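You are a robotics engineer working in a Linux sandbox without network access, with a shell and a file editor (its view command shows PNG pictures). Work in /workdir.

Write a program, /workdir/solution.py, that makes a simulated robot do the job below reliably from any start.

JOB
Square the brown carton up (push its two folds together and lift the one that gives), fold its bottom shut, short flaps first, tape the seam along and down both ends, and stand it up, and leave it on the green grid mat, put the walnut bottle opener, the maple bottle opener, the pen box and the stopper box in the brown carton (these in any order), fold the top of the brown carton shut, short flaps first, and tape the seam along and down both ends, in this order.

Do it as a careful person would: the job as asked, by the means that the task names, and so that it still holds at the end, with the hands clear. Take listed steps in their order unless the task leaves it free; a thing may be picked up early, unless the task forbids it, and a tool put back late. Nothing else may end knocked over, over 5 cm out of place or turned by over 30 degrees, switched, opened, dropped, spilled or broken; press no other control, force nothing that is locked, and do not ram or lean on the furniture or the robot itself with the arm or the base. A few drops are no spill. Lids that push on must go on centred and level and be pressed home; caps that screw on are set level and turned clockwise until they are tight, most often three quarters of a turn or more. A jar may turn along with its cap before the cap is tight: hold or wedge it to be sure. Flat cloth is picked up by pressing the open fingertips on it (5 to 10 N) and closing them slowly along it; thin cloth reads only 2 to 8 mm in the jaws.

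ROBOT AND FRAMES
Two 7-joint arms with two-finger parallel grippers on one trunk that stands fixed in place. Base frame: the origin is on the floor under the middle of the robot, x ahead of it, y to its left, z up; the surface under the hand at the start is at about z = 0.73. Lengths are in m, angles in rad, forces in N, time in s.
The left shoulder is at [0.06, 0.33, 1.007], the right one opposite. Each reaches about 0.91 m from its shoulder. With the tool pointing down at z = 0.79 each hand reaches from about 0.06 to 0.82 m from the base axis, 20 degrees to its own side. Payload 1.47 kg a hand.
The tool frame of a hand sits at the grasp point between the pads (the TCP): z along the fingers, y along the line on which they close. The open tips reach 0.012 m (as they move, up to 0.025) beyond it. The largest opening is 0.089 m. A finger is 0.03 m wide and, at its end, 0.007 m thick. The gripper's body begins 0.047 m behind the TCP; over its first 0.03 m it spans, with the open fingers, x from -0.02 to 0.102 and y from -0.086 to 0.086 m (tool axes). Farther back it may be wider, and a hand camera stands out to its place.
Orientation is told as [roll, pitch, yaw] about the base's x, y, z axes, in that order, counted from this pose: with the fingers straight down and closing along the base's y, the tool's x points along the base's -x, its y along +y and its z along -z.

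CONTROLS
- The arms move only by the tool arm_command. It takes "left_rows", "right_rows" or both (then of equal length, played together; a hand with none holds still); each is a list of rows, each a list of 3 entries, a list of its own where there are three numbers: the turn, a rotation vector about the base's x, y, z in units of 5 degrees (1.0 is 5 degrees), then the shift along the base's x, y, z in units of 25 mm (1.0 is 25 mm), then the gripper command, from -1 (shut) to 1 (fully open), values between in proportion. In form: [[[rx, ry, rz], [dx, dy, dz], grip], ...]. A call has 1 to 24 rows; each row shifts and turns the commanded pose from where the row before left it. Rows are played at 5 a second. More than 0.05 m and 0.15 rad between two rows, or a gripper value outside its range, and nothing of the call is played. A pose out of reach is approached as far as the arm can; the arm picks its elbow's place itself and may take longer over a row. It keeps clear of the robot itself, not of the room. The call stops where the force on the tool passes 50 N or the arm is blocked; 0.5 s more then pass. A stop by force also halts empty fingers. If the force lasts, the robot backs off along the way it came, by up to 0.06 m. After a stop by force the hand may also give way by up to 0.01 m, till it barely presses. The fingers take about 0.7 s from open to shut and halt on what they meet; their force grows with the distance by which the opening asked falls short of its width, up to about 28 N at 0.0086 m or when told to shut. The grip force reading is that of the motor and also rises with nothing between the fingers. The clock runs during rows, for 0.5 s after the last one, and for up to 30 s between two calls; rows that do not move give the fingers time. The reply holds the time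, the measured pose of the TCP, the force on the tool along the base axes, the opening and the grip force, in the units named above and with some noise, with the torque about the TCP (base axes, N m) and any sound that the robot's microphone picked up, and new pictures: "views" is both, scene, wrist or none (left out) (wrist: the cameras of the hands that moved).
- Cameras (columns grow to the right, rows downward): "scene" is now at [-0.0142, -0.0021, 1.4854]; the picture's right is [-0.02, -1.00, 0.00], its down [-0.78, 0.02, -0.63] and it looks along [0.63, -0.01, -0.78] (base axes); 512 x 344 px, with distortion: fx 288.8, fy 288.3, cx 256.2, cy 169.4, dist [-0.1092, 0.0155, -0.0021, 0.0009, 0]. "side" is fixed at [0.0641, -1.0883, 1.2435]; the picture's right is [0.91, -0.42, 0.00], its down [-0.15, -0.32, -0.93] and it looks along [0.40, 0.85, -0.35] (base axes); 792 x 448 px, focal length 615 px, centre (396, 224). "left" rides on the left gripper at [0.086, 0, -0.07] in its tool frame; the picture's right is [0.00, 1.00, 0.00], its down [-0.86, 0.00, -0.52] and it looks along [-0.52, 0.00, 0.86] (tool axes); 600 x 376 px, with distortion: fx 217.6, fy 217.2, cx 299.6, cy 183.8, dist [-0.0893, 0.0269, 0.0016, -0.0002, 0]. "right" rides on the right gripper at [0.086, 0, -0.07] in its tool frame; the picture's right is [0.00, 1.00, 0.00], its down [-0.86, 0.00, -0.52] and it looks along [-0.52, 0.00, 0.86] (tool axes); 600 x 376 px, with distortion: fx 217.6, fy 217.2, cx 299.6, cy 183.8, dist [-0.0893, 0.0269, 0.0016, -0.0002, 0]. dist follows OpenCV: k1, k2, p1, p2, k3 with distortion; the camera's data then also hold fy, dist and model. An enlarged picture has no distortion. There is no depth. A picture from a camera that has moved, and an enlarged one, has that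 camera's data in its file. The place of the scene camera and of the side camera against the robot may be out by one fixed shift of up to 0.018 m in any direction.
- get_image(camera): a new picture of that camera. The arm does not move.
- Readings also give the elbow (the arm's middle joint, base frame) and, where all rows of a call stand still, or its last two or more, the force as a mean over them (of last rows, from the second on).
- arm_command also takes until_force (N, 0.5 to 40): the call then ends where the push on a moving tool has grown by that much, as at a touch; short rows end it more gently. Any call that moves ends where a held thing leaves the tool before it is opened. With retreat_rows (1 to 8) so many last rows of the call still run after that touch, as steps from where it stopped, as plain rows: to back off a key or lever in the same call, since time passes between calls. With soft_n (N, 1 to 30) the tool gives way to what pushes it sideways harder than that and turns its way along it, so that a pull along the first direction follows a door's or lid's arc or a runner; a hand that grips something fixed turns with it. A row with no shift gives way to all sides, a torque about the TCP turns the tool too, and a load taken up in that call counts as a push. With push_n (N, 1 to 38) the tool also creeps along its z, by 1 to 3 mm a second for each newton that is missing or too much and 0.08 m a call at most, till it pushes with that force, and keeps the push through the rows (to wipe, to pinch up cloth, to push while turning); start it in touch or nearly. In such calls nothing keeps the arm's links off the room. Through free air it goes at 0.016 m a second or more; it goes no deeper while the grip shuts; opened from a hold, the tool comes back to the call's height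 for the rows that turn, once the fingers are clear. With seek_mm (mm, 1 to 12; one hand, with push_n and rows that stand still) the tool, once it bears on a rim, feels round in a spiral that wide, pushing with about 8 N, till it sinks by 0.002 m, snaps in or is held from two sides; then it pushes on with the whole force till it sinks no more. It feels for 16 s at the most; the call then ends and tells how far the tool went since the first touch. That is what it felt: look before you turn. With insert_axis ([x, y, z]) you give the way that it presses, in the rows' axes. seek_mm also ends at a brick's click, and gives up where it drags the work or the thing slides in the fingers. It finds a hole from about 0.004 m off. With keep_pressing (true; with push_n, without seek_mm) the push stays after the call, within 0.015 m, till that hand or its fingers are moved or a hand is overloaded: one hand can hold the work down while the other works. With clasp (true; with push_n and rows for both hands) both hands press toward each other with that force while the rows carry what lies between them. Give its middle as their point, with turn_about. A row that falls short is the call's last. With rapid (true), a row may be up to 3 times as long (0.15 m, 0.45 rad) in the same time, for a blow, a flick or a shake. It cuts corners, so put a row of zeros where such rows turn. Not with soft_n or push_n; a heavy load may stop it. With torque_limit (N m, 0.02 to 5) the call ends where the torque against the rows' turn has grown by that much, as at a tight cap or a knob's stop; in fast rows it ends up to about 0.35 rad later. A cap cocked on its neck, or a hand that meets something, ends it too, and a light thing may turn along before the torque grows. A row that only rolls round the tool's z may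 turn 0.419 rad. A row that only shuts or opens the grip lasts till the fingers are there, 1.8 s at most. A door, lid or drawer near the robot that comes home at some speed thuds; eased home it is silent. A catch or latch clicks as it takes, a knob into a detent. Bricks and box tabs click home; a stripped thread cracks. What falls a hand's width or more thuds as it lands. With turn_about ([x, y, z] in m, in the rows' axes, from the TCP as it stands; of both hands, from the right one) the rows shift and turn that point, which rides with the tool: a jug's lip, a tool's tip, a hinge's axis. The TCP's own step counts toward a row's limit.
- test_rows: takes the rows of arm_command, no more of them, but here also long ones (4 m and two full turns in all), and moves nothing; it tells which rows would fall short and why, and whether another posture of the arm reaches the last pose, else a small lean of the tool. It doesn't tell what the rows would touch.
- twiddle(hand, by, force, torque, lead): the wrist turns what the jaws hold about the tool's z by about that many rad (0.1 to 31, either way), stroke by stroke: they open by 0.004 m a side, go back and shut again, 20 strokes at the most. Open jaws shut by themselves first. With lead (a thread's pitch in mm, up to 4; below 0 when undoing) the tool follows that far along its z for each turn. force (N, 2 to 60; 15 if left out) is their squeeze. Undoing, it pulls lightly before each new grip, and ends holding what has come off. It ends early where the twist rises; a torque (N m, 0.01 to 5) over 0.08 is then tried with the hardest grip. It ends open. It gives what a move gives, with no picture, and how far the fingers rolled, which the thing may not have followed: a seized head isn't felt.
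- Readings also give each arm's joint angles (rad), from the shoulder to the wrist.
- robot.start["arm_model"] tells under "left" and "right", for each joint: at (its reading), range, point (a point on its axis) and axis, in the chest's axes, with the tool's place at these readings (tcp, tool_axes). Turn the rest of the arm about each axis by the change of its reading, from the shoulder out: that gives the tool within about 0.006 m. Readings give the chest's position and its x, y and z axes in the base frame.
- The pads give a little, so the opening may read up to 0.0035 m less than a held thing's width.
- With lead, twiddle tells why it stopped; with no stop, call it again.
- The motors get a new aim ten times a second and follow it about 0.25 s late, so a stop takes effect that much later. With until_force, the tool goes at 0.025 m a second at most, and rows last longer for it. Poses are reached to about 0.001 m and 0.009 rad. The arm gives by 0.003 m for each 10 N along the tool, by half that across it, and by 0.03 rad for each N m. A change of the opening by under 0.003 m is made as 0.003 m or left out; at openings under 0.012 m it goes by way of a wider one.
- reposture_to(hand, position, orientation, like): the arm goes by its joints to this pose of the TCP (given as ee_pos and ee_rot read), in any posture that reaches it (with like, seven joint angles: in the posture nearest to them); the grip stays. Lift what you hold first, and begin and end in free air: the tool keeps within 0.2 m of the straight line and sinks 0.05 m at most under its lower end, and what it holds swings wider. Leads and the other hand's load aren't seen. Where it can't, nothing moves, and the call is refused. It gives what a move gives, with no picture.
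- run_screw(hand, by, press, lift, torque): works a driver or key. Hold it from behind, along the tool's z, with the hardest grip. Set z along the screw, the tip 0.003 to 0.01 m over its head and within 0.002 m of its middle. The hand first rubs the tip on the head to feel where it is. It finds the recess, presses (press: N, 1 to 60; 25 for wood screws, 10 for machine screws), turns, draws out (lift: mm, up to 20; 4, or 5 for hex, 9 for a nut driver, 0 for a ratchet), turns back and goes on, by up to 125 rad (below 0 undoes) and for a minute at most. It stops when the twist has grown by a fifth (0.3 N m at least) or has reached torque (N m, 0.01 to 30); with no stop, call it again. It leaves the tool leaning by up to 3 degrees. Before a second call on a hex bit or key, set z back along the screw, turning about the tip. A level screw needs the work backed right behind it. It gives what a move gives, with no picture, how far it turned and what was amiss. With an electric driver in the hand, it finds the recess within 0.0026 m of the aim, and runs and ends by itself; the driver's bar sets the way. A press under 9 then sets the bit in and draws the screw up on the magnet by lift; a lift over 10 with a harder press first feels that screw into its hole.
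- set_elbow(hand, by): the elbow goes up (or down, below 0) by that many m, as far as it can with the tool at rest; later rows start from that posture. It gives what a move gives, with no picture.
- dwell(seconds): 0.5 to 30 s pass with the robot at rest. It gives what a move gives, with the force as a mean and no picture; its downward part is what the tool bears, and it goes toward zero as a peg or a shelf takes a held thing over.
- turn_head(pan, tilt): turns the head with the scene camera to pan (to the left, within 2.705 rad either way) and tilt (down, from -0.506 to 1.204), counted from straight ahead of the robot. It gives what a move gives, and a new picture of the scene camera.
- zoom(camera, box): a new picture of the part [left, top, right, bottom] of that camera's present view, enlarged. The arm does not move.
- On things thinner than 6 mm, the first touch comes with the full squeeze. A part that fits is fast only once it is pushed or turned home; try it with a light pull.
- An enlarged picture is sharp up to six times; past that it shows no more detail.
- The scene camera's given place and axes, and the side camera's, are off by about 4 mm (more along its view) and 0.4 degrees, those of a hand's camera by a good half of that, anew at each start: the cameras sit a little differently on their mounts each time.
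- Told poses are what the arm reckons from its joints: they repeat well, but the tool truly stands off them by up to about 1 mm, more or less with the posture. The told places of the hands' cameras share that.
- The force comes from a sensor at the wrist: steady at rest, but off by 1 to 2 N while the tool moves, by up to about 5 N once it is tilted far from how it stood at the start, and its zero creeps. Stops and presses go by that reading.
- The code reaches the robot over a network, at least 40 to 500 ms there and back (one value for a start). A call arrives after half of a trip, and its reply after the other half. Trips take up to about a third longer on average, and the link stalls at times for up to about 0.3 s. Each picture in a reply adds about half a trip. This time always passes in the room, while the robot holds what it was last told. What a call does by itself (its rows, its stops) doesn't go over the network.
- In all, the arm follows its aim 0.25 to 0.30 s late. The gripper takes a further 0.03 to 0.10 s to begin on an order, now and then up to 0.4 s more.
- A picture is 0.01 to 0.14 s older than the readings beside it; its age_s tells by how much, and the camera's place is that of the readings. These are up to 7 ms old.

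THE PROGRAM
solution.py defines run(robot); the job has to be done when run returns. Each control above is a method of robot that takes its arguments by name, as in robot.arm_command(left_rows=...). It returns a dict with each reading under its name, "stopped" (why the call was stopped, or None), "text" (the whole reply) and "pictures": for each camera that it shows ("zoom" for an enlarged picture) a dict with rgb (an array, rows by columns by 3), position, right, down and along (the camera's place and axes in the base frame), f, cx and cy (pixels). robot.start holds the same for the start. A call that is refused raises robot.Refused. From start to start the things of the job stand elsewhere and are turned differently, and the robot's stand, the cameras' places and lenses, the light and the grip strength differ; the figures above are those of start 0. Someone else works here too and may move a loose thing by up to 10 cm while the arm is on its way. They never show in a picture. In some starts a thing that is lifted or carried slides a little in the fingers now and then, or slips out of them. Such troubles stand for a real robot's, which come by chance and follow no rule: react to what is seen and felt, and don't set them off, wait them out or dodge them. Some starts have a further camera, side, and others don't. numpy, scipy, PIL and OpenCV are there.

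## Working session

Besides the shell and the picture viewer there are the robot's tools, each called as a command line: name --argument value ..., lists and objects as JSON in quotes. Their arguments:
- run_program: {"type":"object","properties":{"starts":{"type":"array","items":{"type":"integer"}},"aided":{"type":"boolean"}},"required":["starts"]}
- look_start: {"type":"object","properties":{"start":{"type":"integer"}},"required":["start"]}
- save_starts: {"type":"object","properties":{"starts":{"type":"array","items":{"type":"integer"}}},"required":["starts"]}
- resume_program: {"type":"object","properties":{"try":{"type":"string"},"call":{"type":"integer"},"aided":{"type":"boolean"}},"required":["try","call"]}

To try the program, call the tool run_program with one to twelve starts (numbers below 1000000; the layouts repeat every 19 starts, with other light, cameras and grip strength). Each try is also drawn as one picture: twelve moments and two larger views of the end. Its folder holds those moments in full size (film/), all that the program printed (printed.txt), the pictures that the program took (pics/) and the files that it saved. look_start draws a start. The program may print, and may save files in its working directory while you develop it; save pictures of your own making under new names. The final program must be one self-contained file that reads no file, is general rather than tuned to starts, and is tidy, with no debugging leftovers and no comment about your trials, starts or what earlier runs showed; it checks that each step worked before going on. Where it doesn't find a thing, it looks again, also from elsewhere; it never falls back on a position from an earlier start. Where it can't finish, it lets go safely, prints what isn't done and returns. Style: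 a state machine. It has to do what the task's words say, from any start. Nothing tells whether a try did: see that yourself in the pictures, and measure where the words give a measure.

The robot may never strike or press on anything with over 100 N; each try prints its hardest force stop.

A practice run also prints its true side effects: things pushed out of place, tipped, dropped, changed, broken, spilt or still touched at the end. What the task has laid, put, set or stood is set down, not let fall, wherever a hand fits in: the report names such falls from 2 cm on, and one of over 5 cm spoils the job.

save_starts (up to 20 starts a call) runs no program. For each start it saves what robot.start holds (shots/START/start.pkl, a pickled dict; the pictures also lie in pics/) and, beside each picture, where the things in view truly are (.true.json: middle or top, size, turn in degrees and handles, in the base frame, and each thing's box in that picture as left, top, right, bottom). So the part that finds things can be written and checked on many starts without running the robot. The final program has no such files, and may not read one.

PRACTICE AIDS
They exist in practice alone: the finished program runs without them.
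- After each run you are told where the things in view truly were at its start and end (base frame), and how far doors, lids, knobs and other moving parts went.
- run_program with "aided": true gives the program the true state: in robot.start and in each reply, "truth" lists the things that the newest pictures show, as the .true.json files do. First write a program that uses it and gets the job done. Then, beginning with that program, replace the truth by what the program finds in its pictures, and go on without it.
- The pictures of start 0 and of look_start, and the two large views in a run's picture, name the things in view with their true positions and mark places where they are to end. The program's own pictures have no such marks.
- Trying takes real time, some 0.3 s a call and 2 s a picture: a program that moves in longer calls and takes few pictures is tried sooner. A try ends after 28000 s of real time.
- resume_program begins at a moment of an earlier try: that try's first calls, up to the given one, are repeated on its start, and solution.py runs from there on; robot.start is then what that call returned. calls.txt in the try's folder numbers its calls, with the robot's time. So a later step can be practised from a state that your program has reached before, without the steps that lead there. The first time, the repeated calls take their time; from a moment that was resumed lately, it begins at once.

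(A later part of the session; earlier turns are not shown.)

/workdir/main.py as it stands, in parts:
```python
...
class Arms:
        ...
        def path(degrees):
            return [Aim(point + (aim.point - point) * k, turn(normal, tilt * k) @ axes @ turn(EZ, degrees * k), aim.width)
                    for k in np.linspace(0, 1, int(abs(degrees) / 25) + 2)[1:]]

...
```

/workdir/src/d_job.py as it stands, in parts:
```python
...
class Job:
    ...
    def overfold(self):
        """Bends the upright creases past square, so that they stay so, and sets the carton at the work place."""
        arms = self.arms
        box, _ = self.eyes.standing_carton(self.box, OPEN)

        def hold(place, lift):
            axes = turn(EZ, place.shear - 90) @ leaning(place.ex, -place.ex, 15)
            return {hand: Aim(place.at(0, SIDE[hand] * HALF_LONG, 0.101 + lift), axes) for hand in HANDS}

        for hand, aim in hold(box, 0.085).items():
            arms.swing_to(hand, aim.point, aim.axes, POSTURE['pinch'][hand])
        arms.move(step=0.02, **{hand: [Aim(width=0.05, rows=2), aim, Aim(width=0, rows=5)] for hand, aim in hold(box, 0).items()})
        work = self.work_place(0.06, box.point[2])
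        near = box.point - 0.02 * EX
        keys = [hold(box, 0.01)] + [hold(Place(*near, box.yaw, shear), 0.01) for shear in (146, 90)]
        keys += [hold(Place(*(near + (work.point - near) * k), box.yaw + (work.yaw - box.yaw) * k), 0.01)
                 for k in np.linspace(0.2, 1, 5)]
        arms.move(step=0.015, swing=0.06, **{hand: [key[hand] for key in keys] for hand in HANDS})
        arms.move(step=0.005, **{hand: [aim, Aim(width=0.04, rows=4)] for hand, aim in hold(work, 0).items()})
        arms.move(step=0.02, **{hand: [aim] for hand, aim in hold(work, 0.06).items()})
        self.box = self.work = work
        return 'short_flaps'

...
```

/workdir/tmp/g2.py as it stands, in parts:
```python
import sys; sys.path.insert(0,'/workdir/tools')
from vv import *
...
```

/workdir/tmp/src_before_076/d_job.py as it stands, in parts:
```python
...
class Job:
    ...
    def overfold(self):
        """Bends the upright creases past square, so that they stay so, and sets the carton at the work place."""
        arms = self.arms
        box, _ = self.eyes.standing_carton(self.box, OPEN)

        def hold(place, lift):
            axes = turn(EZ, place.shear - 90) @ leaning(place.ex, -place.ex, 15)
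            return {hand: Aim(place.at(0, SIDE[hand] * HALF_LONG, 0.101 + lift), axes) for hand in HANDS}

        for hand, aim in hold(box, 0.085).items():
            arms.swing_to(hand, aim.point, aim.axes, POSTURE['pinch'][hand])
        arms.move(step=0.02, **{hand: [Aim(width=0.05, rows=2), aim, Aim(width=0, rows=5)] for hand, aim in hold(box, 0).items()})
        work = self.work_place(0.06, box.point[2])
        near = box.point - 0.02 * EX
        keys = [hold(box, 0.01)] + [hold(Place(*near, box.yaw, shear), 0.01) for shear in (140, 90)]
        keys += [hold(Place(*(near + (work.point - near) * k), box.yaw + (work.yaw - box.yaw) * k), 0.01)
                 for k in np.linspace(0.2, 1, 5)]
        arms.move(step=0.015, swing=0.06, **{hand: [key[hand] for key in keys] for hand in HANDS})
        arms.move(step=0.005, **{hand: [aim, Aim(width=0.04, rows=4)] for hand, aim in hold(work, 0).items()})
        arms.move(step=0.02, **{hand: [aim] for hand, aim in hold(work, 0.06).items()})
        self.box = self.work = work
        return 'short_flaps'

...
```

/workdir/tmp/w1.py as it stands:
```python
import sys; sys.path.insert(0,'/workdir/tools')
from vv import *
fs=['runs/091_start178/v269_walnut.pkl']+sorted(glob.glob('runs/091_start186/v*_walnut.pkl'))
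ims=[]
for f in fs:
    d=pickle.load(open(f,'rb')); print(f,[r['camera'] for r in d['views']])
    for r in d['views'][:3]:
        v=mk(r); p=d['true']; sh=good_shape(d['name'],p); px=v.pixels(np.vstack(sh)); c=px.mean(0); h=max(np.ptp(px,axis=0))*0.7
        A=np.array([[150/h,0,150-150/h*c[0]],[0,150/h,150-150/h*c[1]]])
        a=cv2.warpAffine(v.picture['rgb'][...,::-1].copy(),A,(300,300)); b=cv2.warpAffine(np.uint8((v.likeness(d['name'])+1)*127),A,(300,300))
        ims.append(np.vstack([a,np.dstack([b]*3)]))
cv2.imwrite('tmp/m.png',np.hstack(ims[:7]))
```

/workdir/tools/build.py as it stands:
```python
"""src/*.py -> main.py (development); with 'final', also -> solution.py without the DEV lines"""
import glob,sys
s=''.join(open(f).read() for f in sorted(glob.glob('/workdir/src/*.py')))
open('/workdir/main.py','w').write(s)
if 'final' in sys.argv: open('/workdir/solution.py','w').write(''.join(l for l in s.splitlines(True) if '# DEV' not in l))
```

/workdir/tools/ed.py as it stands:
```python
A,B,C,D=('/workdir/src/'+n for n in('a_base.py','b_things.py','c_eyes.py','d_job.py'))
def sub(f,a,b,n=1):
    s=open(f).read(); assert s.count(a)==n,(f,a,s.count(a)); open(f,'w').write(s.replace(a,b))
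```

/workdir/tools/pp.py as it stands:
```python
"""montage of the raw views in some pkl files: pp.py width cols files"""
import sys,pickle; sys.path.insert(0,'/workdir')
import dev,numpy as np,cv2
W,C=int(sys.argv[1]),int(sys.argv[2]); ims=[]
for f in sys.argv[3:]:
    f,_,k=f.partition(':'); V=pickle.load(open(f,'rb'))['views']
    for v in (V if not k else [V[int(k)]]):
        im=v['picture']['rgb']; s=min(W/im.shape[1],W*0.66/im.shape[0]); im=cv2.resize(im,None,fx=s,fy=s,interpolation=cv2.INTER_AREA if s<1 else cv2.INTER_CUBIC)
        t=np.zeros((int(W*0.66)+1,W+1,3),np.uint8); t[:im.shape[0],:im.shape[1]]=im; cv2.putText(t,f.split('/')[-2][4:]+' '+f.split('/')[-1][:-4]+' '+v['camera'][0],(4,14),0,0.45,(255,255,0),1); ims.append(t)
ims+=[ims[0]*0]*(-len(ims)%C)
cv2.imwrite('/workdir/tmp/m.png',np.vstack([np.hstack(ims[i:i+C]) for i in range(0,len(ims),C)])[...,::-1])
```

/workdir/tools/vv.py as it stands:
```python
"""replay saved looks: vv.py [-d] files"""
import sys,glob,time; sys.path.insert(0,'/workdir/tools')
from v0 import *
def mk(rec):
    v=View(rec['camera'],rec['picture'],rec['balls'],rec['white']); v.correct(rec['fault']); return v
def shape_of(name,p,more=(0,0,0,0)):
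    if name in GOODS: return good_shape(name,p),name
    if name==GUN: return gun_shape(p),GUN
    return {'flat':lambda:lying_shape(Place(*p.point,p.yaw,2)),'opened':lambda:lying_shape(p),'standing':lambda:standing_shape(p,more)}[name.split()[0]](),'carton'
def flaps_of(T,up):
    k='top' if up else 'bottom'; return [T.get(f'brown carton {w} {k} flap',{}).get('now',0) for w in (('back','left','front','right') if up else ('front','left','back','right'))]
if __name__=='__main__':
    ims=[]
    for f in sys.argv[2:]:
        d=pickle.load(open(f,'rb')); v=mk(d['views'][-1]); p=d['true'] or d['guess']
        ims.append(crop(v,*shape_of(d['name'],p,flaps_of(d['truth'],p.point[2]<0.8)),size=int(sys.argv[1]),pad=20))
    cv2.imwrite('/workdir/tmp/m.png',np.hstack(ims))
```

```bash
cd /workdir && tools/py - <<'E'
import sys; sys.path.insert(0,'/workdir/tools')
from ed import *
sub(D,"for shear in (146, 90)]","for shear in (140, 90)]")
E
python3 tools/build.py
R=runs/092_start194; sed -n '/^366 /,/^391 /p' $R/log.txt | cut -c1-200; ls $R/v3*wal*; tools/py tools/pp.py 520 3 $R/v387_walnut.pkl
```

```text
366 pick:1695 t873 L[0.372 0.216 0.962] F[-0.3 -0.4 -1.2] w42  [wal in [11, 0, 27]]
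== stow
367 to_hub:1742 t876 L[0.515 0.228 1.02] F[-0.9 -0.4 -1.2] w42 q[-0.1 -0.2 0.1 2.2 0.6 1.1 -1.6] e[0.07 0.33 1.3] 
   see standing carton scene 1 q97 n240 [90, 0, -1, -2, 1] err [ 0.6 -1.4] 0.3 sh90
369 reaching_in:1756 t878 L[0.529 0.07 1.023] F[-1.1 -0.7 -0.2] w0  [wal in [-172, 9, 226]] heard: thud stopped in row 5 (left hand): the held thing left the tool; the commanded pose is now the 
!! stow: the walnut bottle opener slipped out of the left hand
== review_goods
== review_carton
371 back_off:949 t880 L[0.529 0.071 1.022] F[-1.1 -0.3 -0.6] w20 R[0.36 -0.56 1.12] F[0.0 0.5 -0.1] w80  [wal at [512, 104, 741] y-153 t0]
372 back_off:953 t881 L[0.524 0.091 1.058] F[-0.8 -0.5 -0.5] w20 
373 back_off:954 t883 L[0.361 0.519 1.121] F[-0.1 -0.3 -0.2] w20 q[-0.4 -0.4 -0.1 2.0 -0.0 1.6 -0.5] e[-0.0 0.31 1.3] 
374 back_off:954 t884 R[0.36 -0.56 1.12] F[0.1 0.3 -0.1] w80 q[0.0 -0.4 -0.5 1.9 -0.2 1.6 -0.5] e[-0.01 -0.36 1.29] 
   see standing carton scene 1 q98/76/75/52 n242 [90, 0, -1, -2, 1] err [ 0.6 -1.3] 0.3 sh90
== seek_good
376 to_hub:1742 t888 L[0.518 0.229 1.02] F[-0.5 -0.5 -0.6] w20 q[-0.1 -0.1 0.1 2.1 0.6 1.1 -1.6] e[0.07 0.33 1.3] 
   see standing carton scene 1 q98 n242 [90, 0, -1, -2, 1] err [ 0.6 -1.3] 0.3 sh90
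378 look_in:1746 t891 L[0.541 -0.072 0.985] F[-0.7 0.0 -0.6] w89 
   patch 42
380 go_on:1783 t894 L[0.517 0.229 1.02] F[-1.1 -0.1 -0.8] w89 
381 seek_good:1777 t896 L[0.36 0.52 1.12] F[-0.4 0.4 -0.4] w89 q[-0.4 -0.4 -0.1 2.0 -0.0 1.5 -0.5] e[-0.0 0.31 1.3] 
384 seek:116 t901 L[0.45 0.05 1.06] F[-0.1 -0.2 -0.6] w89 q[0.4 0.0 0.2 1.8 -0.0 1.4 -2.5] e[0.1 0.3 1.3] 
386 seek:116 t904 L[0.36 0.52 1.12] F[-0.1 -0.1 -0.6] w89 q[-0.4 -0.4 -0.1 2.0 -0.0 1.5 -0.5] e[-0.0 0.31 1.3] 
   see walnut bottle opener left 3 q45/38/42 none
!! seek_good: the walnut bottle opener was not found
== review_carton
388 back_off:949 t907 L[0.36 0.52 1.12] F[-0.1 -0.1 -0.6] w89 R[0.36 -0.56 1.12] F[-0.2 0.2 -0.2] w89 
389 back_off:954 t908 L[0.36 0.52 1.12] F[-0.3 -0.5 -0.2] w89 q[-0.4 -0.4 -0.1 2.0 -0.0 1.5 -0.5] e[-0.0 0.31 1.3] 
390 back_off:954 t909 R[0.36 -0.56 1.12] F[0.0 0.4 -0.3] w89 q[0.0 -0.4 -0.5 1.9 -0.2 1.6 -0.5] e[-0.01 -0.36 1.29] 
   see standing carton scene 1 q98/76/73/52 n241 [90, 0, -1, -2, 1] err [ 0.6 -1.4] 0.3 sh90
== seek_good
392 to_hub:1742 t912 L[0.518 0.229 1.02] F[-0.8 -0.4 -0.4] w89 q[-0.1 -0.1 0.1 2.1 0.6 1.1 -1.6] e[0.07 0.33 1.3] 
   see standing carton scene 1 q98 n241 [90, 0, -1, -2, 1] err [ 0.6 -1.4] 0.2 sh90
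394 look_in:1746 t916 L[0.54 -0.071 0.986] F[-1.0 -0.3 -0.3] w89 
   patch 0
396 go_on:1783 t919 L[0.516 0.228 1.021] F[-1.1 -0.3 -0.4] w89 
397 seek_good:1777 t921 L[0.36 0.52 1.12] F[-0.2 -0.4 -0.5] w89 q[-0.4 -0.4 -0.1 2.0 -0.0 1.5 -0.5] e[-0.0 0.31 1.3] 
400 seek:116 t926 L[0.451 0.05 1.06] F[0.0 -0.4 -0.4] w89 q[0.5 0.0 0.1 1.8 -0.0 1.4 -2.5] e[0.1 0.3 1.3] 
402 seek:116 t930 L[0.361 0.52 1.12] F[0.1 -0.5 -0.2] w89 q[-0.4 -0.4 -0.1 2.0 -0.1 1.5 -0.5] e[-0.0 0.31 1.3] 
   see walnut bottle opener left 3 q51/39/42 none
!! seek_good: the walnut bottle opener was not found
== review_carton
404 back_off:949 t932 L[0.361 0.52 1.12] F[0.0 -0.3 -0.4] w89 R[0.36 -0.56 1.12] F[0.0 0.1 0.2] w89 
405 back_off:954 t933 L[0.361 0.52 1.12] F[0.0 -0.2 -0.3] w89 q[-0.4 -0.4 -0.1 2.0 -0.1 1.5 -0.5] e[-0.0 0.31 1.3] 
406 back_off:954 t934 R[0.36 -0.56 1.12] F[0.0 0.1 -0.2] w89 q[0.0 -0.4 -0.5 1.9 -0.2 1.6 -0.5] e[-0.01 -0.36 1.29] 
   see standing carton scene 1 q97/76/74/53 n240 [90, 0, -1, -2, 1] err [ 0.6 -1.3] 0.3 sh90
== seek_good
408 to_hub:1742 t938 L[0.517 0.23 1.02] F[-0.8 -0.4 -0.2] w89 q[-0.1 -0.1 0.1 2.1 0.6 1.1 -1.6] e[0.07 0.33 1.3] 
   see standing carton scene 1 q97 n240 [90, 0, -1, -2, 1] err [ 0.6 -1.3] 0.3 sh90
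410 look_in:1746 t941 L[0.541 -0.073 0.985] F[-0.8 -0.2 0.2] w89 
   patch 0
412 go_on:1783 t944 L[0.518 0.228 1.02] F[-1.4 -0.6 -0.4] w89 
413 seek_good:1777 t947 L[0.36 0.52 1.12] F[-0.4 -0.2 -0.2] w89 q[-0.4 -0.4 -0.1 2.0 -0.0 1.6 -0.5] e[-0.0 0.31 1.3] 
416 seek:116 t951 L[0.45 0.05 1.06] F[-0.1 -1.0 -0.4] w89 q[0.5 0.0 0.1 1.8 -0.0 1.4 -2.5] e[0.1 0.3 1.3] 
418 seek:116 t954 L[0.36 0.52 1.12] F[-0.1 -0.5 -0.2] w89 q[-0.4 -0.4 -0.1 2.0 -0.1 1.5 -0.5] e[-0.01 0.31 1.3] 
   see walnut bottle opener left 3 q46/42/42 none
!! seek_good: the walnut bottle opener was not found
== review_carton
420 back_off:949 t957 L[0.36 0.52 1.12] F[0.0 -0.5 -0.3] w89 R[0.36 -0.56 1.12] F[0.0 0.2 0.0] w89 
421 back_off:954 t958 L[0.36 0.52 1.12] F[0.0 -0.4 -0.4] w89 q[-0.4 -0.4 -0.1 2.0 -0.1 1.5 -0.5] e[-0.01 0.31 1.3] 
422 back_off:954 t958 R[0.36 -0.56 1.12] F[0.2 0.2 -0.2] w89 q[0.0 -0.4 -0.5 1.9 -0.2 1.6 -0.5] e[-0.01 -0.36 1.29] 
   see standing carton scene 1 q98/76/75/52 n242 [90, 0, -1, -2, 1] err [ 0.6 -1.4] 0.3 sh90
== seek_good
424 to_hub:1742 t963 L[0.518 0.23 1.02] F[-1.0 -0.5 -0.3] w89 q[-0.1 -0.1 0.1 2.1 0.6 1.1 -1.6] e[0.07 0.33 1.3] 
   see standing carton scene 1 q96 n235 [90, 0, -1, -2, 1] err [ 0.6 -1.3] 0.2 sh90
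426 look_in:1746 t965 L[0.541 -0.072 0.985] F[-1.1 0.0 0.0] w89 
   patch 0
428 go_on:1783 t968 L[0.517 0.227 1.02] F[-1.0 -0.5 -0.1] w89 
429 seek_good:1777 t970 L[0.36 0.52 1.121] F[-0.2 -0.4 -0.2] w89 q[-0.4 -0.4 -0.1 2.0 -0.0 1.6 -0.5] e[-0.0 0.31 1.3] 
432 seek:116 t975 L[0.45 0.05 1.06] F[-0.3 -0.3 -0.2] w89 q[0.5 0.0 0.2 1.8 0.0 1.4 -2.5] e[0.1 0.3 1.3] 
434 seek:116 t978 L[0.36 0.52 1.12] F[-0.2 -0.1 -0.1] w89 q[-0.4 -0.4 -0.1 2.0 -0.1 1.5 -0.5] e[-0.0 0.31 1.3] 
   see walnut bottle opener left 3 q49/38/49 none
!! seek_good: the walnut bottle opener was not found
== review_carton
436 back_off:949 t981 L[0.36 0.52 1.12] F[-0.1 -0.4 -0.3] w89 R[0.36 -0.56 1.12] F[0.2 0.1 -0.1] w89 
437 back_off:954 t982 L[0.36 0.52 1.12] F[-0.2 -0.5 0.1] w89 q[-0.4 -0.4 -0.1 2.0 -0.1 1.5 -0.5] e[-0.0 0.31 1.3] 
438 back_off:954 t982 R[0.36 -0.56 1.12] F[0.2 0.3 0.2] w89 q[0.0 -0.4 -0.5 1.9 -0.2 1.6 -0.5] e[-0.01 -0.36 1.3] 
   see standing carton scene 1 q98/76/74/53 n244 [90, 0, -1, -2, 1] err [ 0.6 -1.4] 0.3 sh90
== seek_good
440 to_hub:1742 t986 L[0.518 0.229 1.02] F[-0.3 0.1 -0.4] w89 q[-0.1 -0.1 0.1 2.1 0.6 1.1 -1.6] e[0.07 0.33 1.3] 
   see standing carton scene 1 q98 n242 [90, 0, -1, -2, 1] err [ 0.7 -1.4] 0.3 sh90
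442 look_in:1746 t988 L[0.54 -0.071 0.985] F[-1.1 -0.1 -0.2] w89 
   patch 0
444 go_on:1783 t991 L[0.516 0.23 1.02] F[-0.8 -0.9 -0.3] w89 
445 seek_good:1777 t993 L[0.36 0.521 1.12] F[0.1 -0.8 -0.2] w89 q[-0.4 -0.4 -0.1 2.0 -0.0 1.5 -0.5] e[-0.0 0.31 1.3] 
448 seek:116 t997 L[0.45 0.05 1.06] F[-0.3 -0.1 -0.7] w89 q[0.5 0.0 0.1 1.8 -0.0 1.4 -2.5] e[0.1 0.3 1.3] 
450 seek:116 t1000 L[0.359 0.52 1.12] F[-0.1 -0.3 0.0] w89 q[-0.4 -0.4 -0.1 2.0 -0.1 1.5 -0.5] e[-0.0 0.31 1.3] 
   see walnut bottle opener left 3 q47/43/43 none
!! seek_good: the walnut bottle opener was not found
== review_carton
452 back_off:949 t1002 L[0.36 0.52 1.12] F[-0.1 -0.4 -0.1] w89 R[0.36 -0.56 1.12] F[0.1 0.2 -0.3] w89 
453 back_off:954 t1003 L[0.36 0.52 1.12] F[-0.2 -0.4 -0.2] w89 q[-0.4 -0.4 -0.1 2.0 -0.1 1.5 -0.5] e[-0.0 0.31 1.3] 
454 back_off:954 t1004 R[0.36 -0.56 1.12] F[0.1 0.0 -0.3] w89 q[0.0 -0.4 -0.5 1.9 -0.2 1.6 -0.5] e[-0.01 -0.36 1.3] 
   see standing carton scene 1 q98/75/73/52 n242 [90, 0, -1, -2, 1] err [ 0.6 -1.4] 0.3 sh90
== seek_good
456 to_hub:1742 t1008 L[0.518 0.229 1.02] F[-0.8 -0.3 -0.4] w89 q[-0.1 -0.1 0.1 2.1 0.6 1.1 -1.6] e[0.07 0.33 1.3] 
   see standing carton scene 1 q97 n240 [90, 0, -1, -2, 1] err [ 0.5 -1.4] 0.3 sh90
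458 look_in:1746 t1011 L[0.54 -0.071 0.985] F[-0.8 -0.7 -0.4] w89 
   patch 0
460 go_on:1783 t1014 L[0.517 0.228 1.02] F[-1.3 -0.4 -0.2] w89 
461 seek_good:1777 t1016 L[0.36 0.52 1.12] F[-0.5 -0.3 -0.2] w89 q[-0.4 -0.4 -0.1 2.0 -0.0 1.5 -0.5] e[-0.01 0.31 1.3] 
464 seek:116 t1021 L[0.45 0.05 1.06] F[-0.5 -0.3 0.0] w89 q[0.4 0.0 0.2 1.8 -0.0 1.4 -2.5] e[0.1 0.3 1.3] 
466 seek:116 t1024 L[0.36 0.52 1.12] F[-0.4 -0.6 -0.6] w89 q[-0.4 -0.4 -0.1 2.0 -0.1 1.6 -0.5] e[-0.0 0.31 1.3] 
   see walnut bottle opener left 3 q43/43/42 none
!! seek_good: the walnut bottle opener was not found
== review_carton
468 back_off:949 t1027 L[0.36 0.52 1.12] F[-0.3 -0.4 -0.2] w89 R[0.36 -0.56 1.12] F[0.2 0.1 0.1] w89 
469 back_off:954 t1028 L[0.36 0.52 1.12] F[-0.6 -0.3 -0.1] w89 q[-0.4 -0.4 -0.1 2.0 -0.1 1.6 -0.5] e[-0.0 0.31 1.3] 
470 back_off:954 t1028 R[0.36 -0.56 1.12] F[0.0 0.2 0.1] w89 q[0.0 -0.4 -0.5 1.9 -0.2 1.6 -0.5] e[-0.01 -0.36 1.3] 
   see standing carton scene 1 q97/75/51/53 n238 [90, 0, -1, -2, 1] err [ 0.6 -1.3] 0.3 sh90
== seek_good
472 to_hub:1742 t1032 L[0.518 0.229 1.02] F[-0.9 -0.4 -0.2] w89 q[-0.1 -0.1 0.1 2.1 0.6 1.1 -1.6] e[0.07 0.33 1.3] 
   see standing carton scene 1 q97 n239 [90, 0, -1, -2, 1] err [ 0.6 -1.4] 0.3 sh90
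474 look_in:1746 t1035 L[0.54 -0.072 0.986] F[-0.9 -0.4 -0.4] w89 
   patch 0
476 go_on:1783 t1037 L[0.516 0.229 1.02] F[-1.1 -0.8 -0.1] w89 
477 seek_good:1777 t1039 L[0.36 0.52 1.12] F[-0.5 -0.4 -0.4] w89 q[-0.4 -0.4 -0.1 2.0 -0.0 1.5 -0.5] e[-0.0 0.31 1.3] 
480 seek:116 t1043 L[0.45 0.05 1.06] F[-0.1 -0.5 -0.5] w89 q[0.4 0.0 0.2 1.8 -0.0 1.4 -2.5] e[0.1 0.3 1.3] 
482 seek:116 t1046 L[0.36 0.52 1.12] F[-0.3 -0.4 -0.1] w89 q[-0.4 -0.4 -0.2 2.0 -0.1 1.6 -0.5] e[-0.01 0.31 1.3] 
   see walnut bottle opener left 3 q49/38/47 none
!! seek_good: the walnut bottle opener was not found
== review_carton
484 back_off:949 t1048 L[0.36 0.52 1.12] F[-0.2 -0.4 -0.2] w89 R[0.36 -0.56 1.12] F[0.0 0.4 -0.3] w89 
485 back_off:954 t1049 L[0.36 0.52 1.12] F[-0.2 -0.5 -0.1] w89 q[-0.4 -0.4 -0.1 2.0 -0.1 1.6 -0.5] e[-0.0 0.31 1.3] 
486 back_off:954 t1050 R[0.36 -0.56 1.12] F[0.0 0.3 -0.1] w89 q[0.0 -0.4 -0.5 1.9 -0.2 1.6 -0.5] e[-0.01 -0.36 1.3] 
   see standing carton scene 1 q97/76/58/52 n237 [90, 0, -1, -2, 1] err [ 0.6 -1.4] 0.3 sh90
== seek_good
488 to_hub:1742 t1054 L[0.518 0.229 1.02] F[-1.4 -0.4 0.0] w89 q[-0.1 -0.1 0.1 2.1 0.6 1.1 -1.6] e[0.07 0.33 1.3] 
   see standing carton scene 1 q98 n242 [90, 0, -1, -2, 1] err [ 0.6 -1.4] 0.3 sh90
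490 look_in:1746 t1057 L[0.54 -0.071 0.985] F[-1.2 -0.3 -0.2] w89 
   patch 0
492 go_on:1783 t1060 L[0.517 0.228 1.02] F[-1.2 -0.5 -0.3] w89 
493 seek_good:1777 t1062 L[0.36 0.52 1.12] F[-0.6 -0.2 -0.1] w89 q[-0.4 -0.4 -0.1 2.0 -0.0 1.5 -0.5] e[-0.0 0.31 1.3] 
496 seek:116 t1066 L[0.45 0.05 1.06] F[-0.4 -0.8 0.0] w89 q[0.5 0.0 0.1 1.8 0.0 1.4 -2.5] e[0.1 0.3 1.3] 
498 seek:116 t1069 L[0.36 0.52 1.12] F[-0.4 -0.4 -0.2] w89 q[-0.4 -0.4 -0.1 2.0 -0.1 1.5 -0.5] e[-0.01 0.31 1.3] 
   see walnut bottle opener left 3 q49/41/46 none
!! seek_good: the walnut bottle opener was not found
== review_carton
500 back_off:949 t1072 L[0.36 0.52 1.12] F[-0.1 -0.4 0.0] w89 R[0.36 -0.56 1.12] F[0.3 0.3 -0.1] w89 
501 back_off:954 t1073 L[0.36 0.52 1.12] F[-0.3 -0.6 -0.1] w89 q[-0.4 -0.4 -0.1 2.0 -0.1 1.5 -0.5] e[-0.01 0.31 1.3] 
502 back_off:954 t1073 R[0.36 -0.56 1.12] F[0.3 0.4 -0.2] w89 q[0.0 -0.4 -0.5 1.9 -0.2 1.6 -0.5] e[-0.01 -0.36 1.3] 
   see standing carton scene 1 q97/74/76/52 n239 [90, 0, -1, -2, 1] err [ 0.6 -1.4] 0.3 sh90
== seek_good
504 to_hub:1742 t1078 L[0.517 0.23 1.02] F[-1.2 -0.5 -0.3] w89 q[-0.1 -0.1 0.1 2.1 0.6 1.1 -1.6] e[0.07 0.33 1.3] 
   see standing carton scene 1 q96 n236 [90, 0, -1, -2, 1] err [ 0.6 -1.3] 0.3 sh90
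506 look_in:1746 t1080 L[0.541 -0.072 0.985] F[-0.8 -0.2 0.1] w89 
   patch 0
508 go_on:1783 t1083 L[0.517 0.229 1.02] F[-1.2 -0.7 -0.5] w89 
509 seek_good:1777 t1085 L[0.36 0.521 1.12] F[-0.5 -0.3 -0.1] w89 q[-0.4 -0.4 -0.1 2.0 -0.0 1.6 -0.5] e[-0.0 0.31 1.3] 
512 seek:116 t1089 L[0.45 0.05 1.06] F[-0.3 -0.4 -0.3] w89 q[0.5 0.0 0.1 1.8 0.0 1.4 -2.5] e[0.1 0.3 1.3] 
514 seek:116 t1093 L[0.361 0.519 1.121] F[-0.2 -0.3 -0.1] w89 q[-0.4 -0.4 -0.1 2.0 -0.1 1.5 -0.5] e[-0.01 0.31 1.3] 
   see walnut bottle opener left 3 q51/43/47 none
!! seek_good: the walnut bottle opener was not found
== review_carton
516 back_off:949 t1095 L[0.361 0.519 1.121] F[-0.1 -0.4 0.0] w89 R[0.36 -0.56 1.12] F[0.4 0.3 -0.1] w89 
517 back_off:954 t1096 L[0.361 0.519 1.121] F[-0.2 -0.3 -0.1] w89 q[-0.4 -0.4 -0.1 2.0 -0.1 1.5 -0.5] e[-0.01 0.31 1.3] 
518 back_off:954 t1097 R[0.36 -0.56 1.12] F[0.1 0.5 -0.2] w89 q[0.0 -0.4 -0.5 1.9 -0.2 1.6 -0.5] e[-0.01 -0.36 1.3] 
   see standing carton scene 1 q98/75/74/53 n242 [90, 0, -1, -2, 1] err [ 0.5 -1.4] 0.3 sh90
== seek_good
520 to_hub:1742 t1101 L[0.518 0.229 1.02] F[-1.0 -0.4 -0.1] w89 q[-0.1 -0.1 0.1 2.1 0.6 1.1 -1.6] e[0.07 0.33 1.3] 
   see standing carton scene 1 q98 n242 [90, 0, -1, -2, 1] err [ 0.6 -1.3] 0.2 sh90
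522 look_in:1746 t1104 L[0.54 -0.071 0.985] F[-1.2 -0.8 -0.5] w89 
   patch 0
524 go_on:1783 t1107 L[0.517 0.229 1.02] F[-0.9 -0.3 -0.2] w89 
525 seek_good:1777 t1109 L[0.36 0.52 1.12] F[-0.4 -0.4 -0.2] w89 q[-0.4 -0.4 -0.1 2.0 -0.0 1.5 -0.5] e[-0.01 0.31 1.3] 
528 seek:116 t1114 L[0.45 0.05 1.06] F[-0.3 -0.4 -0.1] w89 q[0.5 0.0 0.1 1.8 0.0 1.4 -2.5] e[0.1 0.3 1.3] 
530 seek:116 t1117 L[0.36 0.521 1.12] F[-0.4 -0.6 -0.3] w89 q[-0.4 -0.4 -0.1 2.0 -0.1 1.5 -0.5] e[-0.0 0.31 1.3] 
   see walnut bottle opener left 3 q47/41/42 none
!! seek_good: the walnut bottle opener was not found
== review_carton
532 back_off:949 t1120 L[0.36 0.52 1.12] F[-0.2 -0.7 -0.2] w89 R[0.36 -0.56 1.12] F[0.2 0.4 -0.2] w89 
533 back_off:954 t1121 L[0.36 0.52 1.12] F[-0.5 -0.6 -0.1] w89 q[-0.4 -0.4 -0.1 2.0 -0.1 1.5 -0.5] e[-0.0 0.31 1.3] 
534 back_off:954 t1122 R[0.36 -0.56 1.12] F[0.0 0.4 -0.2] w89 q[0.0 -0.4 -0.5 1.9 -0.2 1.6 -0.5] e[-0.01 -0.36 1.3] 
   see standing carton scene 1 q97/76/71/52 n240 [90, 0, -1, -2, 1] err [ 0.5 -1.3] 0.3 sh90
== seek_good
536 to_hub:1742 t1125 L[0.518 0.229 1.02] F[-1.1 -0.9 0.0] w89 q[-0.1 -0.1 0.1 2.1 0.6 1.1 -1.6] e[0.07 0.33 1.3] 
   see standing carton scene 1 q97 n240 [90, 0, -1, -2, 1] err [ 0.6 -1.4] 0.3 sh90
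538 look_in:1746 t1129 L[0.541 -0.071 0.985] F[-1.0 -0.8 0.1] w89 
   patch 0
540 go_on:1783 t1132 L[0.518 0.229 1.02] F[-1.2 -0.5 -0.2] w89 
541 seek_good:1777 t1134 L[0.36 0.52 1.12] F[-0.5 -0.6 -0.5] w89 q[-0.4 -0.4 -0.1 2.0 -0.0 1.6 -0.5] e[-0.0 0.31 1.3] 
544 seek:116 t1138 L[0.45 0.05 1.06] F[-0.2 -0.6 -0.1] w89 q[0.5 0.0 0.1 1.8 0.0 1.4 -2.5] e[0.1 0.3 1.3] 
546 seek:116 t1142 L[0.359 0.52 1.12] F[-0.6 -0.7 -0.1] w89 q[-0.4 -0.4 -0.1 2.0 -0.1 1.5 -0.5] e[-0.01 0.31 1.3] 
   see walnut bottle opener left 3 q50/45/47 none
!! seek_good: the walnut bottle opener was not found
== review_carton
548 back_off:949 t1144 L[0.36 0.52 1.12] F[-0.4 -0.6 -0.5] w89 R[0.36 -0.56 1.12] F[0.3 0.6 0.0] w89 
549 back_off:954 t1145 L[0.36 0.52 1.12] F[-0.4 -0.8 -0.1] w89 q[-0.4 -0.4 -0.1 2.0 -0.1 1.5 -0.5] e[-0.01 0.31 1.3] 
550 back_off:954 t1146 R[0.36 -0.56 1.12] F[0.4 0.2 -0.3] w89 q[0.0 -0.4 -0.5 1.9 -0.2 1.6 -0.5] e[-0.01 -0.36 1.3] 
   see standing carton scene 1 q98/76/75/54 n242 [90, 0, -1, -2, 1] err [ 0.6 -1.4] 0.3 sh90
== seek_good
552 to_hub:1742 t1149 L[0.518 0.229 1.02] F[-1.2 -0.7 0.0] w89 q[-0.1 -0.1 0.1 2.1 0.6 1.1 -1.6] e[0.07 0.33 1.3] 
   see standing carton scene 1 q98 n244 [90, 0, -1, -2, 1] err [ 0.5 -1.4] 0.3 sh90
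554 look_in:1746 t1152 L[0.54 -0.072 0.985] F[-1.4 -1.0 -0.4] w89 
   patch 0
556 go_on:1783 t1154 L[0.516 0.23 1.02] F[-1.4 -0.8 -0.4] w89 
557 seek_good:1777 t1157 L[0.361 0.519 1.119] F[-0.4 -0.4 -0.5] w89 q[-0.4 -0.4 -0.1 2.0 -0.0 1.5 -0.5] e[-0.0 0.31 1.3] 
560 seek:116 t1162 L[0.45 0.05 1.06] F[-0.5 -0.7 0.0] w89 q[0.5 0.0 0.1 1.8 0.0 1.4 -2.5] e[0.1 0.3 1.3] 
562 seek:116 t1165 L[0.36 0.52 1.12] F[-0.5 -0.6 -0.4] w89 q[-0.4 -0.4 -0.1 2.0 -0.0 1.5 -0.5] e[-0.0 0.31 1.3] 
   see walnut bottle opener left 3 q50/42/43 none
!! seek_good: the walnut bottle opener was not found
== review_carton
564 back_off:949 t1167 L[0.36 0.52 1.12] F[-0.5 -0.9 -0.2] w89 R[0.36 -0.56 1.12] F[0.3 0.3 -0.2] w89 
565 back_off:954 t1168 L[0.36 0.52 1.12] F[-0.4 -0.6 -0.1] w89 q[-0.4 -0.4 -0.1 2.0 -0.0 1.5 -0.5] e[-0.0 0.31 1.3] 
566 back_off:954 t1169 R[0.36 -0.56 1.12] F[0.3 0.5 -0.3] w89 q[0.0 -0.4 -0.5 1.9 -0.2 1.6 -0.5] e[-0.01 -0.36 1.3] 
   see standing carton scene 1 q98/76/76/53 n242 [90, 0, -2, -2, 1] err [ 0.6 -1.4] 0.3 sh90
== seek_good
568 to_hub:1742 t1172 L[0.518 0.229 1.02] F[-1.5 -0.6 -0.4] w89 q[-0.1 -0.1 0.1 2.1 0.6 1.1 -1.6] e[0.07 0.33 1.3] 
   see standing carton scene 1 q96 n236 [90, 0, -1, -2, 1] err [ 0.8 -1.5] 0.3 sh90
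570 look_in:1746 t1175 L[0.54 -0.072 0.984] F[-1.5 -0.1 -0.2] w89 
   patch 0
572 go_on:1783 t1177 L[0.516 0.228 1.02] F[-1.4 -0.8 -0.2] w89 
573 seek_good:1777 t1180 L[0.36 0.519 1.12] F[-0.4 -0.6 -0.1] w89 q[-0.4 -0.4 -0.1 2.0 -0.0 1.6 -0.5] e[-0.0 0.31 1.3] 
576 seek:116 t1184 L[0.45 0.048 1.06] F[-0.6 -1.0 0.2] w89 q[0.5 0.0 0.1 1.8 -0.0 1.4 -2.5] e[0.1 0.3 1.3] 
578 seek:116 t1187 L[0.36 0.52 1.12] F[-0.3 -0.8 -0.2] w89 q[-0.4 -0.4 -0.1 2.0 -0.1 1.5 -0.5] e[-0.0 0.31 1.3] 
   see walnut bottle opener left 3 q49/38/45 none
!! seek_good: the walnut bottle opener was not found
== review_carton
580 back_off:949 t1190 L[0.361 0.52 1.12] F[-0.6 -0.8 -0.3] w89 R[0.36 -0.56 1.12] F[0.6 0.2 0.1] w89 
581 back_off:954 t1190 L[0.361 0.52 1.12] F[-0.8 -0.6 0.0] w89 q[-0.4 -0.4 -0.1 2.0 -0.1 1.5 -0.5] e[-0.0 0.31 1.3] 
582 back_off:954 t1191 R[0.36 -0.56 1.12] F[0.3 0.0 0.0] w89 q[0.0 -0.4 -0.5 1.9 -0.2 1.6 -0.5] e[-0.01 -0.36 1.3] 
   see standing carton scene 1 q97/75/74/53 n238 [90, 0, -1, -2, 1] err [ 0.5 -1.3] 0.3 sh90
== seek_good
584 to_hub:1742 t1195 L[0.518 0.229 1.02] F[-1.2 -0.6 -0.4] w89 q[-0.1 -0.1 0.1 2.1 0.6 1.1 -1.6] e[0.07 0.33 1.3] 
   see standing carton scene 1 q97 n240 [90, 0, -1, -2, 1] err [ 0.7 -1.3] 0.3 sh90
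586 look_in:1746 t1198 L[0.54 -0.07 0.986] F[-1.6 -0.6 -0.2] w89 
   patch 0
588 go_on:1783 t1201 L[0.517 0.23 1.021] F[-1.4 -0.8 -0.3] w89 
589 seek_good:1777 t1203 L[0.36 0.52 1.12] F[-0.5 -0.7 -0.2] w89 q[-0.4 -0.4 -0.1 2.0 -0.0 1.6 -0.5] e[-0.0 0.31 1.3] 
592 seek:116 t1207 L[0.45 0.049 1.06] F[-0.6 -0.7 0.0] w89 q[0.5 0.0 0.1 1.8 -0.0 1.4 -2.5] e[0.1 0.3 1.3] 
594 seek:116 t1210 L[0.36 0.519 1.12] F[-0.8 -1.0 -0.2] w89 q[-0.4 -0.4 -0.1 2.0 -0.1 1.6 -0.5] e[-0.0 0.31 1.3] 
   see walnut bottle opener left 3 q43/41/46 none
!! seek_good: the walnut bottle opener was not found
== review_carton
596 back_off:949 t1214 L[0.36 0.52 1.12] F[-0.3 -0.8 -0.1] w89 R[0.36 -0.56 1.12] F[0.3 0.4 -0.1] w89 
597 back_off:954 t1214 L[0.36 0.52 1.12] F[-0.7 -1.0 0.0] w89 q[-0.4 -0.4 -0.1 2.0 -0.1 1.6 -0.5] e[-0.0 0.31 1.3] 
598 back_off:954 t1215 R[0.36 -0.56 1.12] F[0.2 0.1 -0.1] w89 q[0.0 -0.4 -0.5 1.9 -0.2 1.6 -0.5] e[-0.01 -0.36 1.3] 
   see standing carton scene 1 q97/75/74/52 n238 [90, 0, -1, -2, 1] err [ 0.5 -1.4] 0.3 sh90
== seek_good
600 to_hub:1742 t1218 L[0.518 0.229 1.02] F[-1.4 -0.6 0.2] w89 q[-0.1 -0.1 0.1 2.1 0.6 1.1 -1.6] e[0.07 0.33 1.3] 
   see standing carton scene 1 q97 n240 [90, 0, -1, -2, 1] err [ 0.6 -1.4] 0.3 sh90
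602 look_in:1746 t1222 L[0.541 -0.07 0.985] F[-1.5 -0.7 -0.2] w89 
   patch 0
604 go_on:1783 t1225 L[0.518 0.228 1.02] F[-1.3 -0.5 -0.2] w89 
605 seek_good:1777 t1227 L[0.359 0.52 1.12] F[-0.7 -0.5 -0.2] w89 q[-0.4 -0.4 -0.1 2.0 -0.0 1.5 -0.5] e[-0.0 0.31 1.3] 
608 seek:116 t1232 L[0.45 0.05 1.06] F[-0.5 -0.7 -0.3] w89 q[0.5 0.0 0.1 1.8 0.0 1.4 -2.5] e[0.1 0.3 1.3] 
610 seek:116 t1236 L[0.361 0.519 1.12] F[-0.4 -0.6 -0.4] w89 q[-0.4 -0.4 -0.1 2.0 -0.1 1.5 -0.5] e[-0.0 0.31 1.3] 
   see walnut bottle opener left 3 q46/39/45 none
!! seek_good: the walnut bottle opener was not found
== review_carton
612 back_off:949 t1238 L[0.361 0.52 1.12] F[-0.5 -0.6 -0.1] w89 R[0.36 -0.56 1.12] F[0.3 0.3 0.0] w89 
613 back_off:954 t1239 L[0.361 0.52 1.12] F[-0.6 -0.6 -0.4] w89 q[-0.4 -0.4 -0.1 2.0 -0.1 1.5 -0.5] e[-0.0 0.31 1.3] 
614 back_off:954 t1240 R[0.36 -0.56 1.12] F[0.2 0.5 0.1] w89 q[0.0 -0.4 -0.5 1.9 -0.2 1.6 -0.5] e[-0.01 -0.36 1.3] 
   see standing carton scene 1 q97/76/75/53 n240 [90, 0, -1, -2, 1] err [ 0.6 -1.4] 0.3 sh90
== seek_good
616 to_hub:1742 t1244 L[0.518 0.23 1.02] F[-1.1 -0.7 -0.1] w89 q[-0.1 -0.1 0.1 2.1 0.6 1.1 -1.6] e[0.07 0.33 1.3] 
   see standing carton scene 1 q96 n236 [90, 0, -1, -2, 1] err [ 0.6 -1.4] 0.3 sh90
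618 look_in:1746 t1247 L[0.54 -0.073 0.985] F[-1.4 -0.4 -0.2] w89 
   patch 0
620 go_on:1783 t1249 L[0.517 0.229 1.02] F[-1.3 -0.6 -0.3] w89 
621 seek_good:1777 t1251 L[0.36 0.521 1.121] F[-0.6 -0.9 -0.2] w89 q[-0.4 -0.4 -0.1 2.0 -0.0 1.5 -0.5] e[-0.0 0.31 1.3] 
624 seek:116 t1255 L[0.45 0.05 1.06] F[-0.5 -0.5 0.0] w89 q[0.5 0.0 0.1 1.8 -0.0 1.4 -2.5] e[0.1 0.3 1.3] 
626 seek:116 t1259 L[0.361 0.519 1.12] F[-0.3 -0.4 -0.3] w89 q[-0.4 -0.4 -0.1 2.0 -0.1 1.6 -0.5] e[-0.0 0.31 1.3] 
   see walnut bottle opener left 3 q50/39/45 none
!! seek_good: the walnut bottle opener was not found
== review_carton
== give_up
628 back_off:949 t1261 L[0.361 0.519 1.12] F[-0.8 -0.7 -0.3] w89 R[0.36 -0.56 1.12] F[0.1 0.5 -0.1] w89 
629 back_off:954 t1262 L[0.361 0.519 1.12] F[-0.5 -0.5 -0.2] w89 q[-0.4 -0.4 -0.1 2.0 -0.1 1.6 -0.5] e[-0.0 0.31 1.3] 
630 back_off:954 t1263 R[0.36 -0.56 1.12] F[0.1 0.4 -0.1] w89 q[0.0 -0.4 -0.5 1.9 -0.2 1.6 -0.5] e[-0.01 -0.36 1.3] 
!! Not done: put the walnut bottle opener in; put the pen box in; fold and tape its top
runs/092_start194/v362_walnut.pkl
runs/092_start194/v386_walnut.pklTraceback (most recent call last):
  File "/workdir/tools/pp.py", line 6, in <module>
    f,_,k=f.partition(':'); V=pickle.load(open(f,'rb'))['views']
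                                          ~~~~^^^^^^^^
FileNotFoundError: [Errno 2] No such file or directory: 'runs/092_start194/v387_walnut.pkl'
```

View /workdir/tmp/m.png

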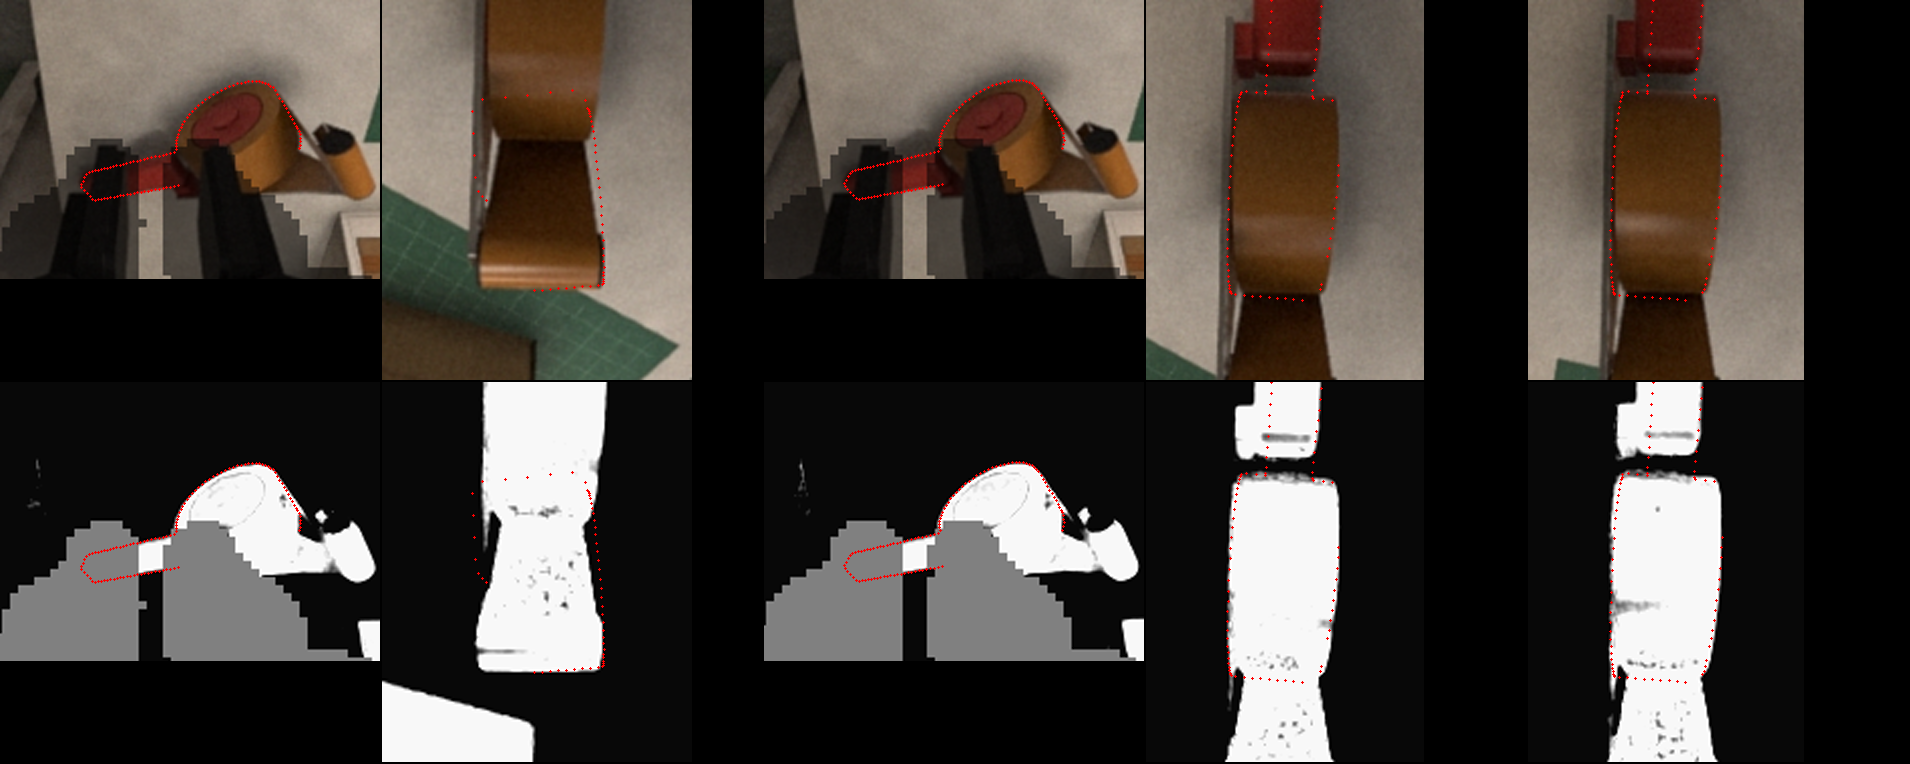

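```bash
cd /workdir && sed -i "s#^fs=.*#fs=['runs/092_start194/v386_walnut.pkl']#; s#\*0.7#*1.0#" tmp/w1.py && tools/py tmp/w1.py
```

```text
runs/092_start194/v386_walnut.pkl ['scene', 'scene', 'left']
```

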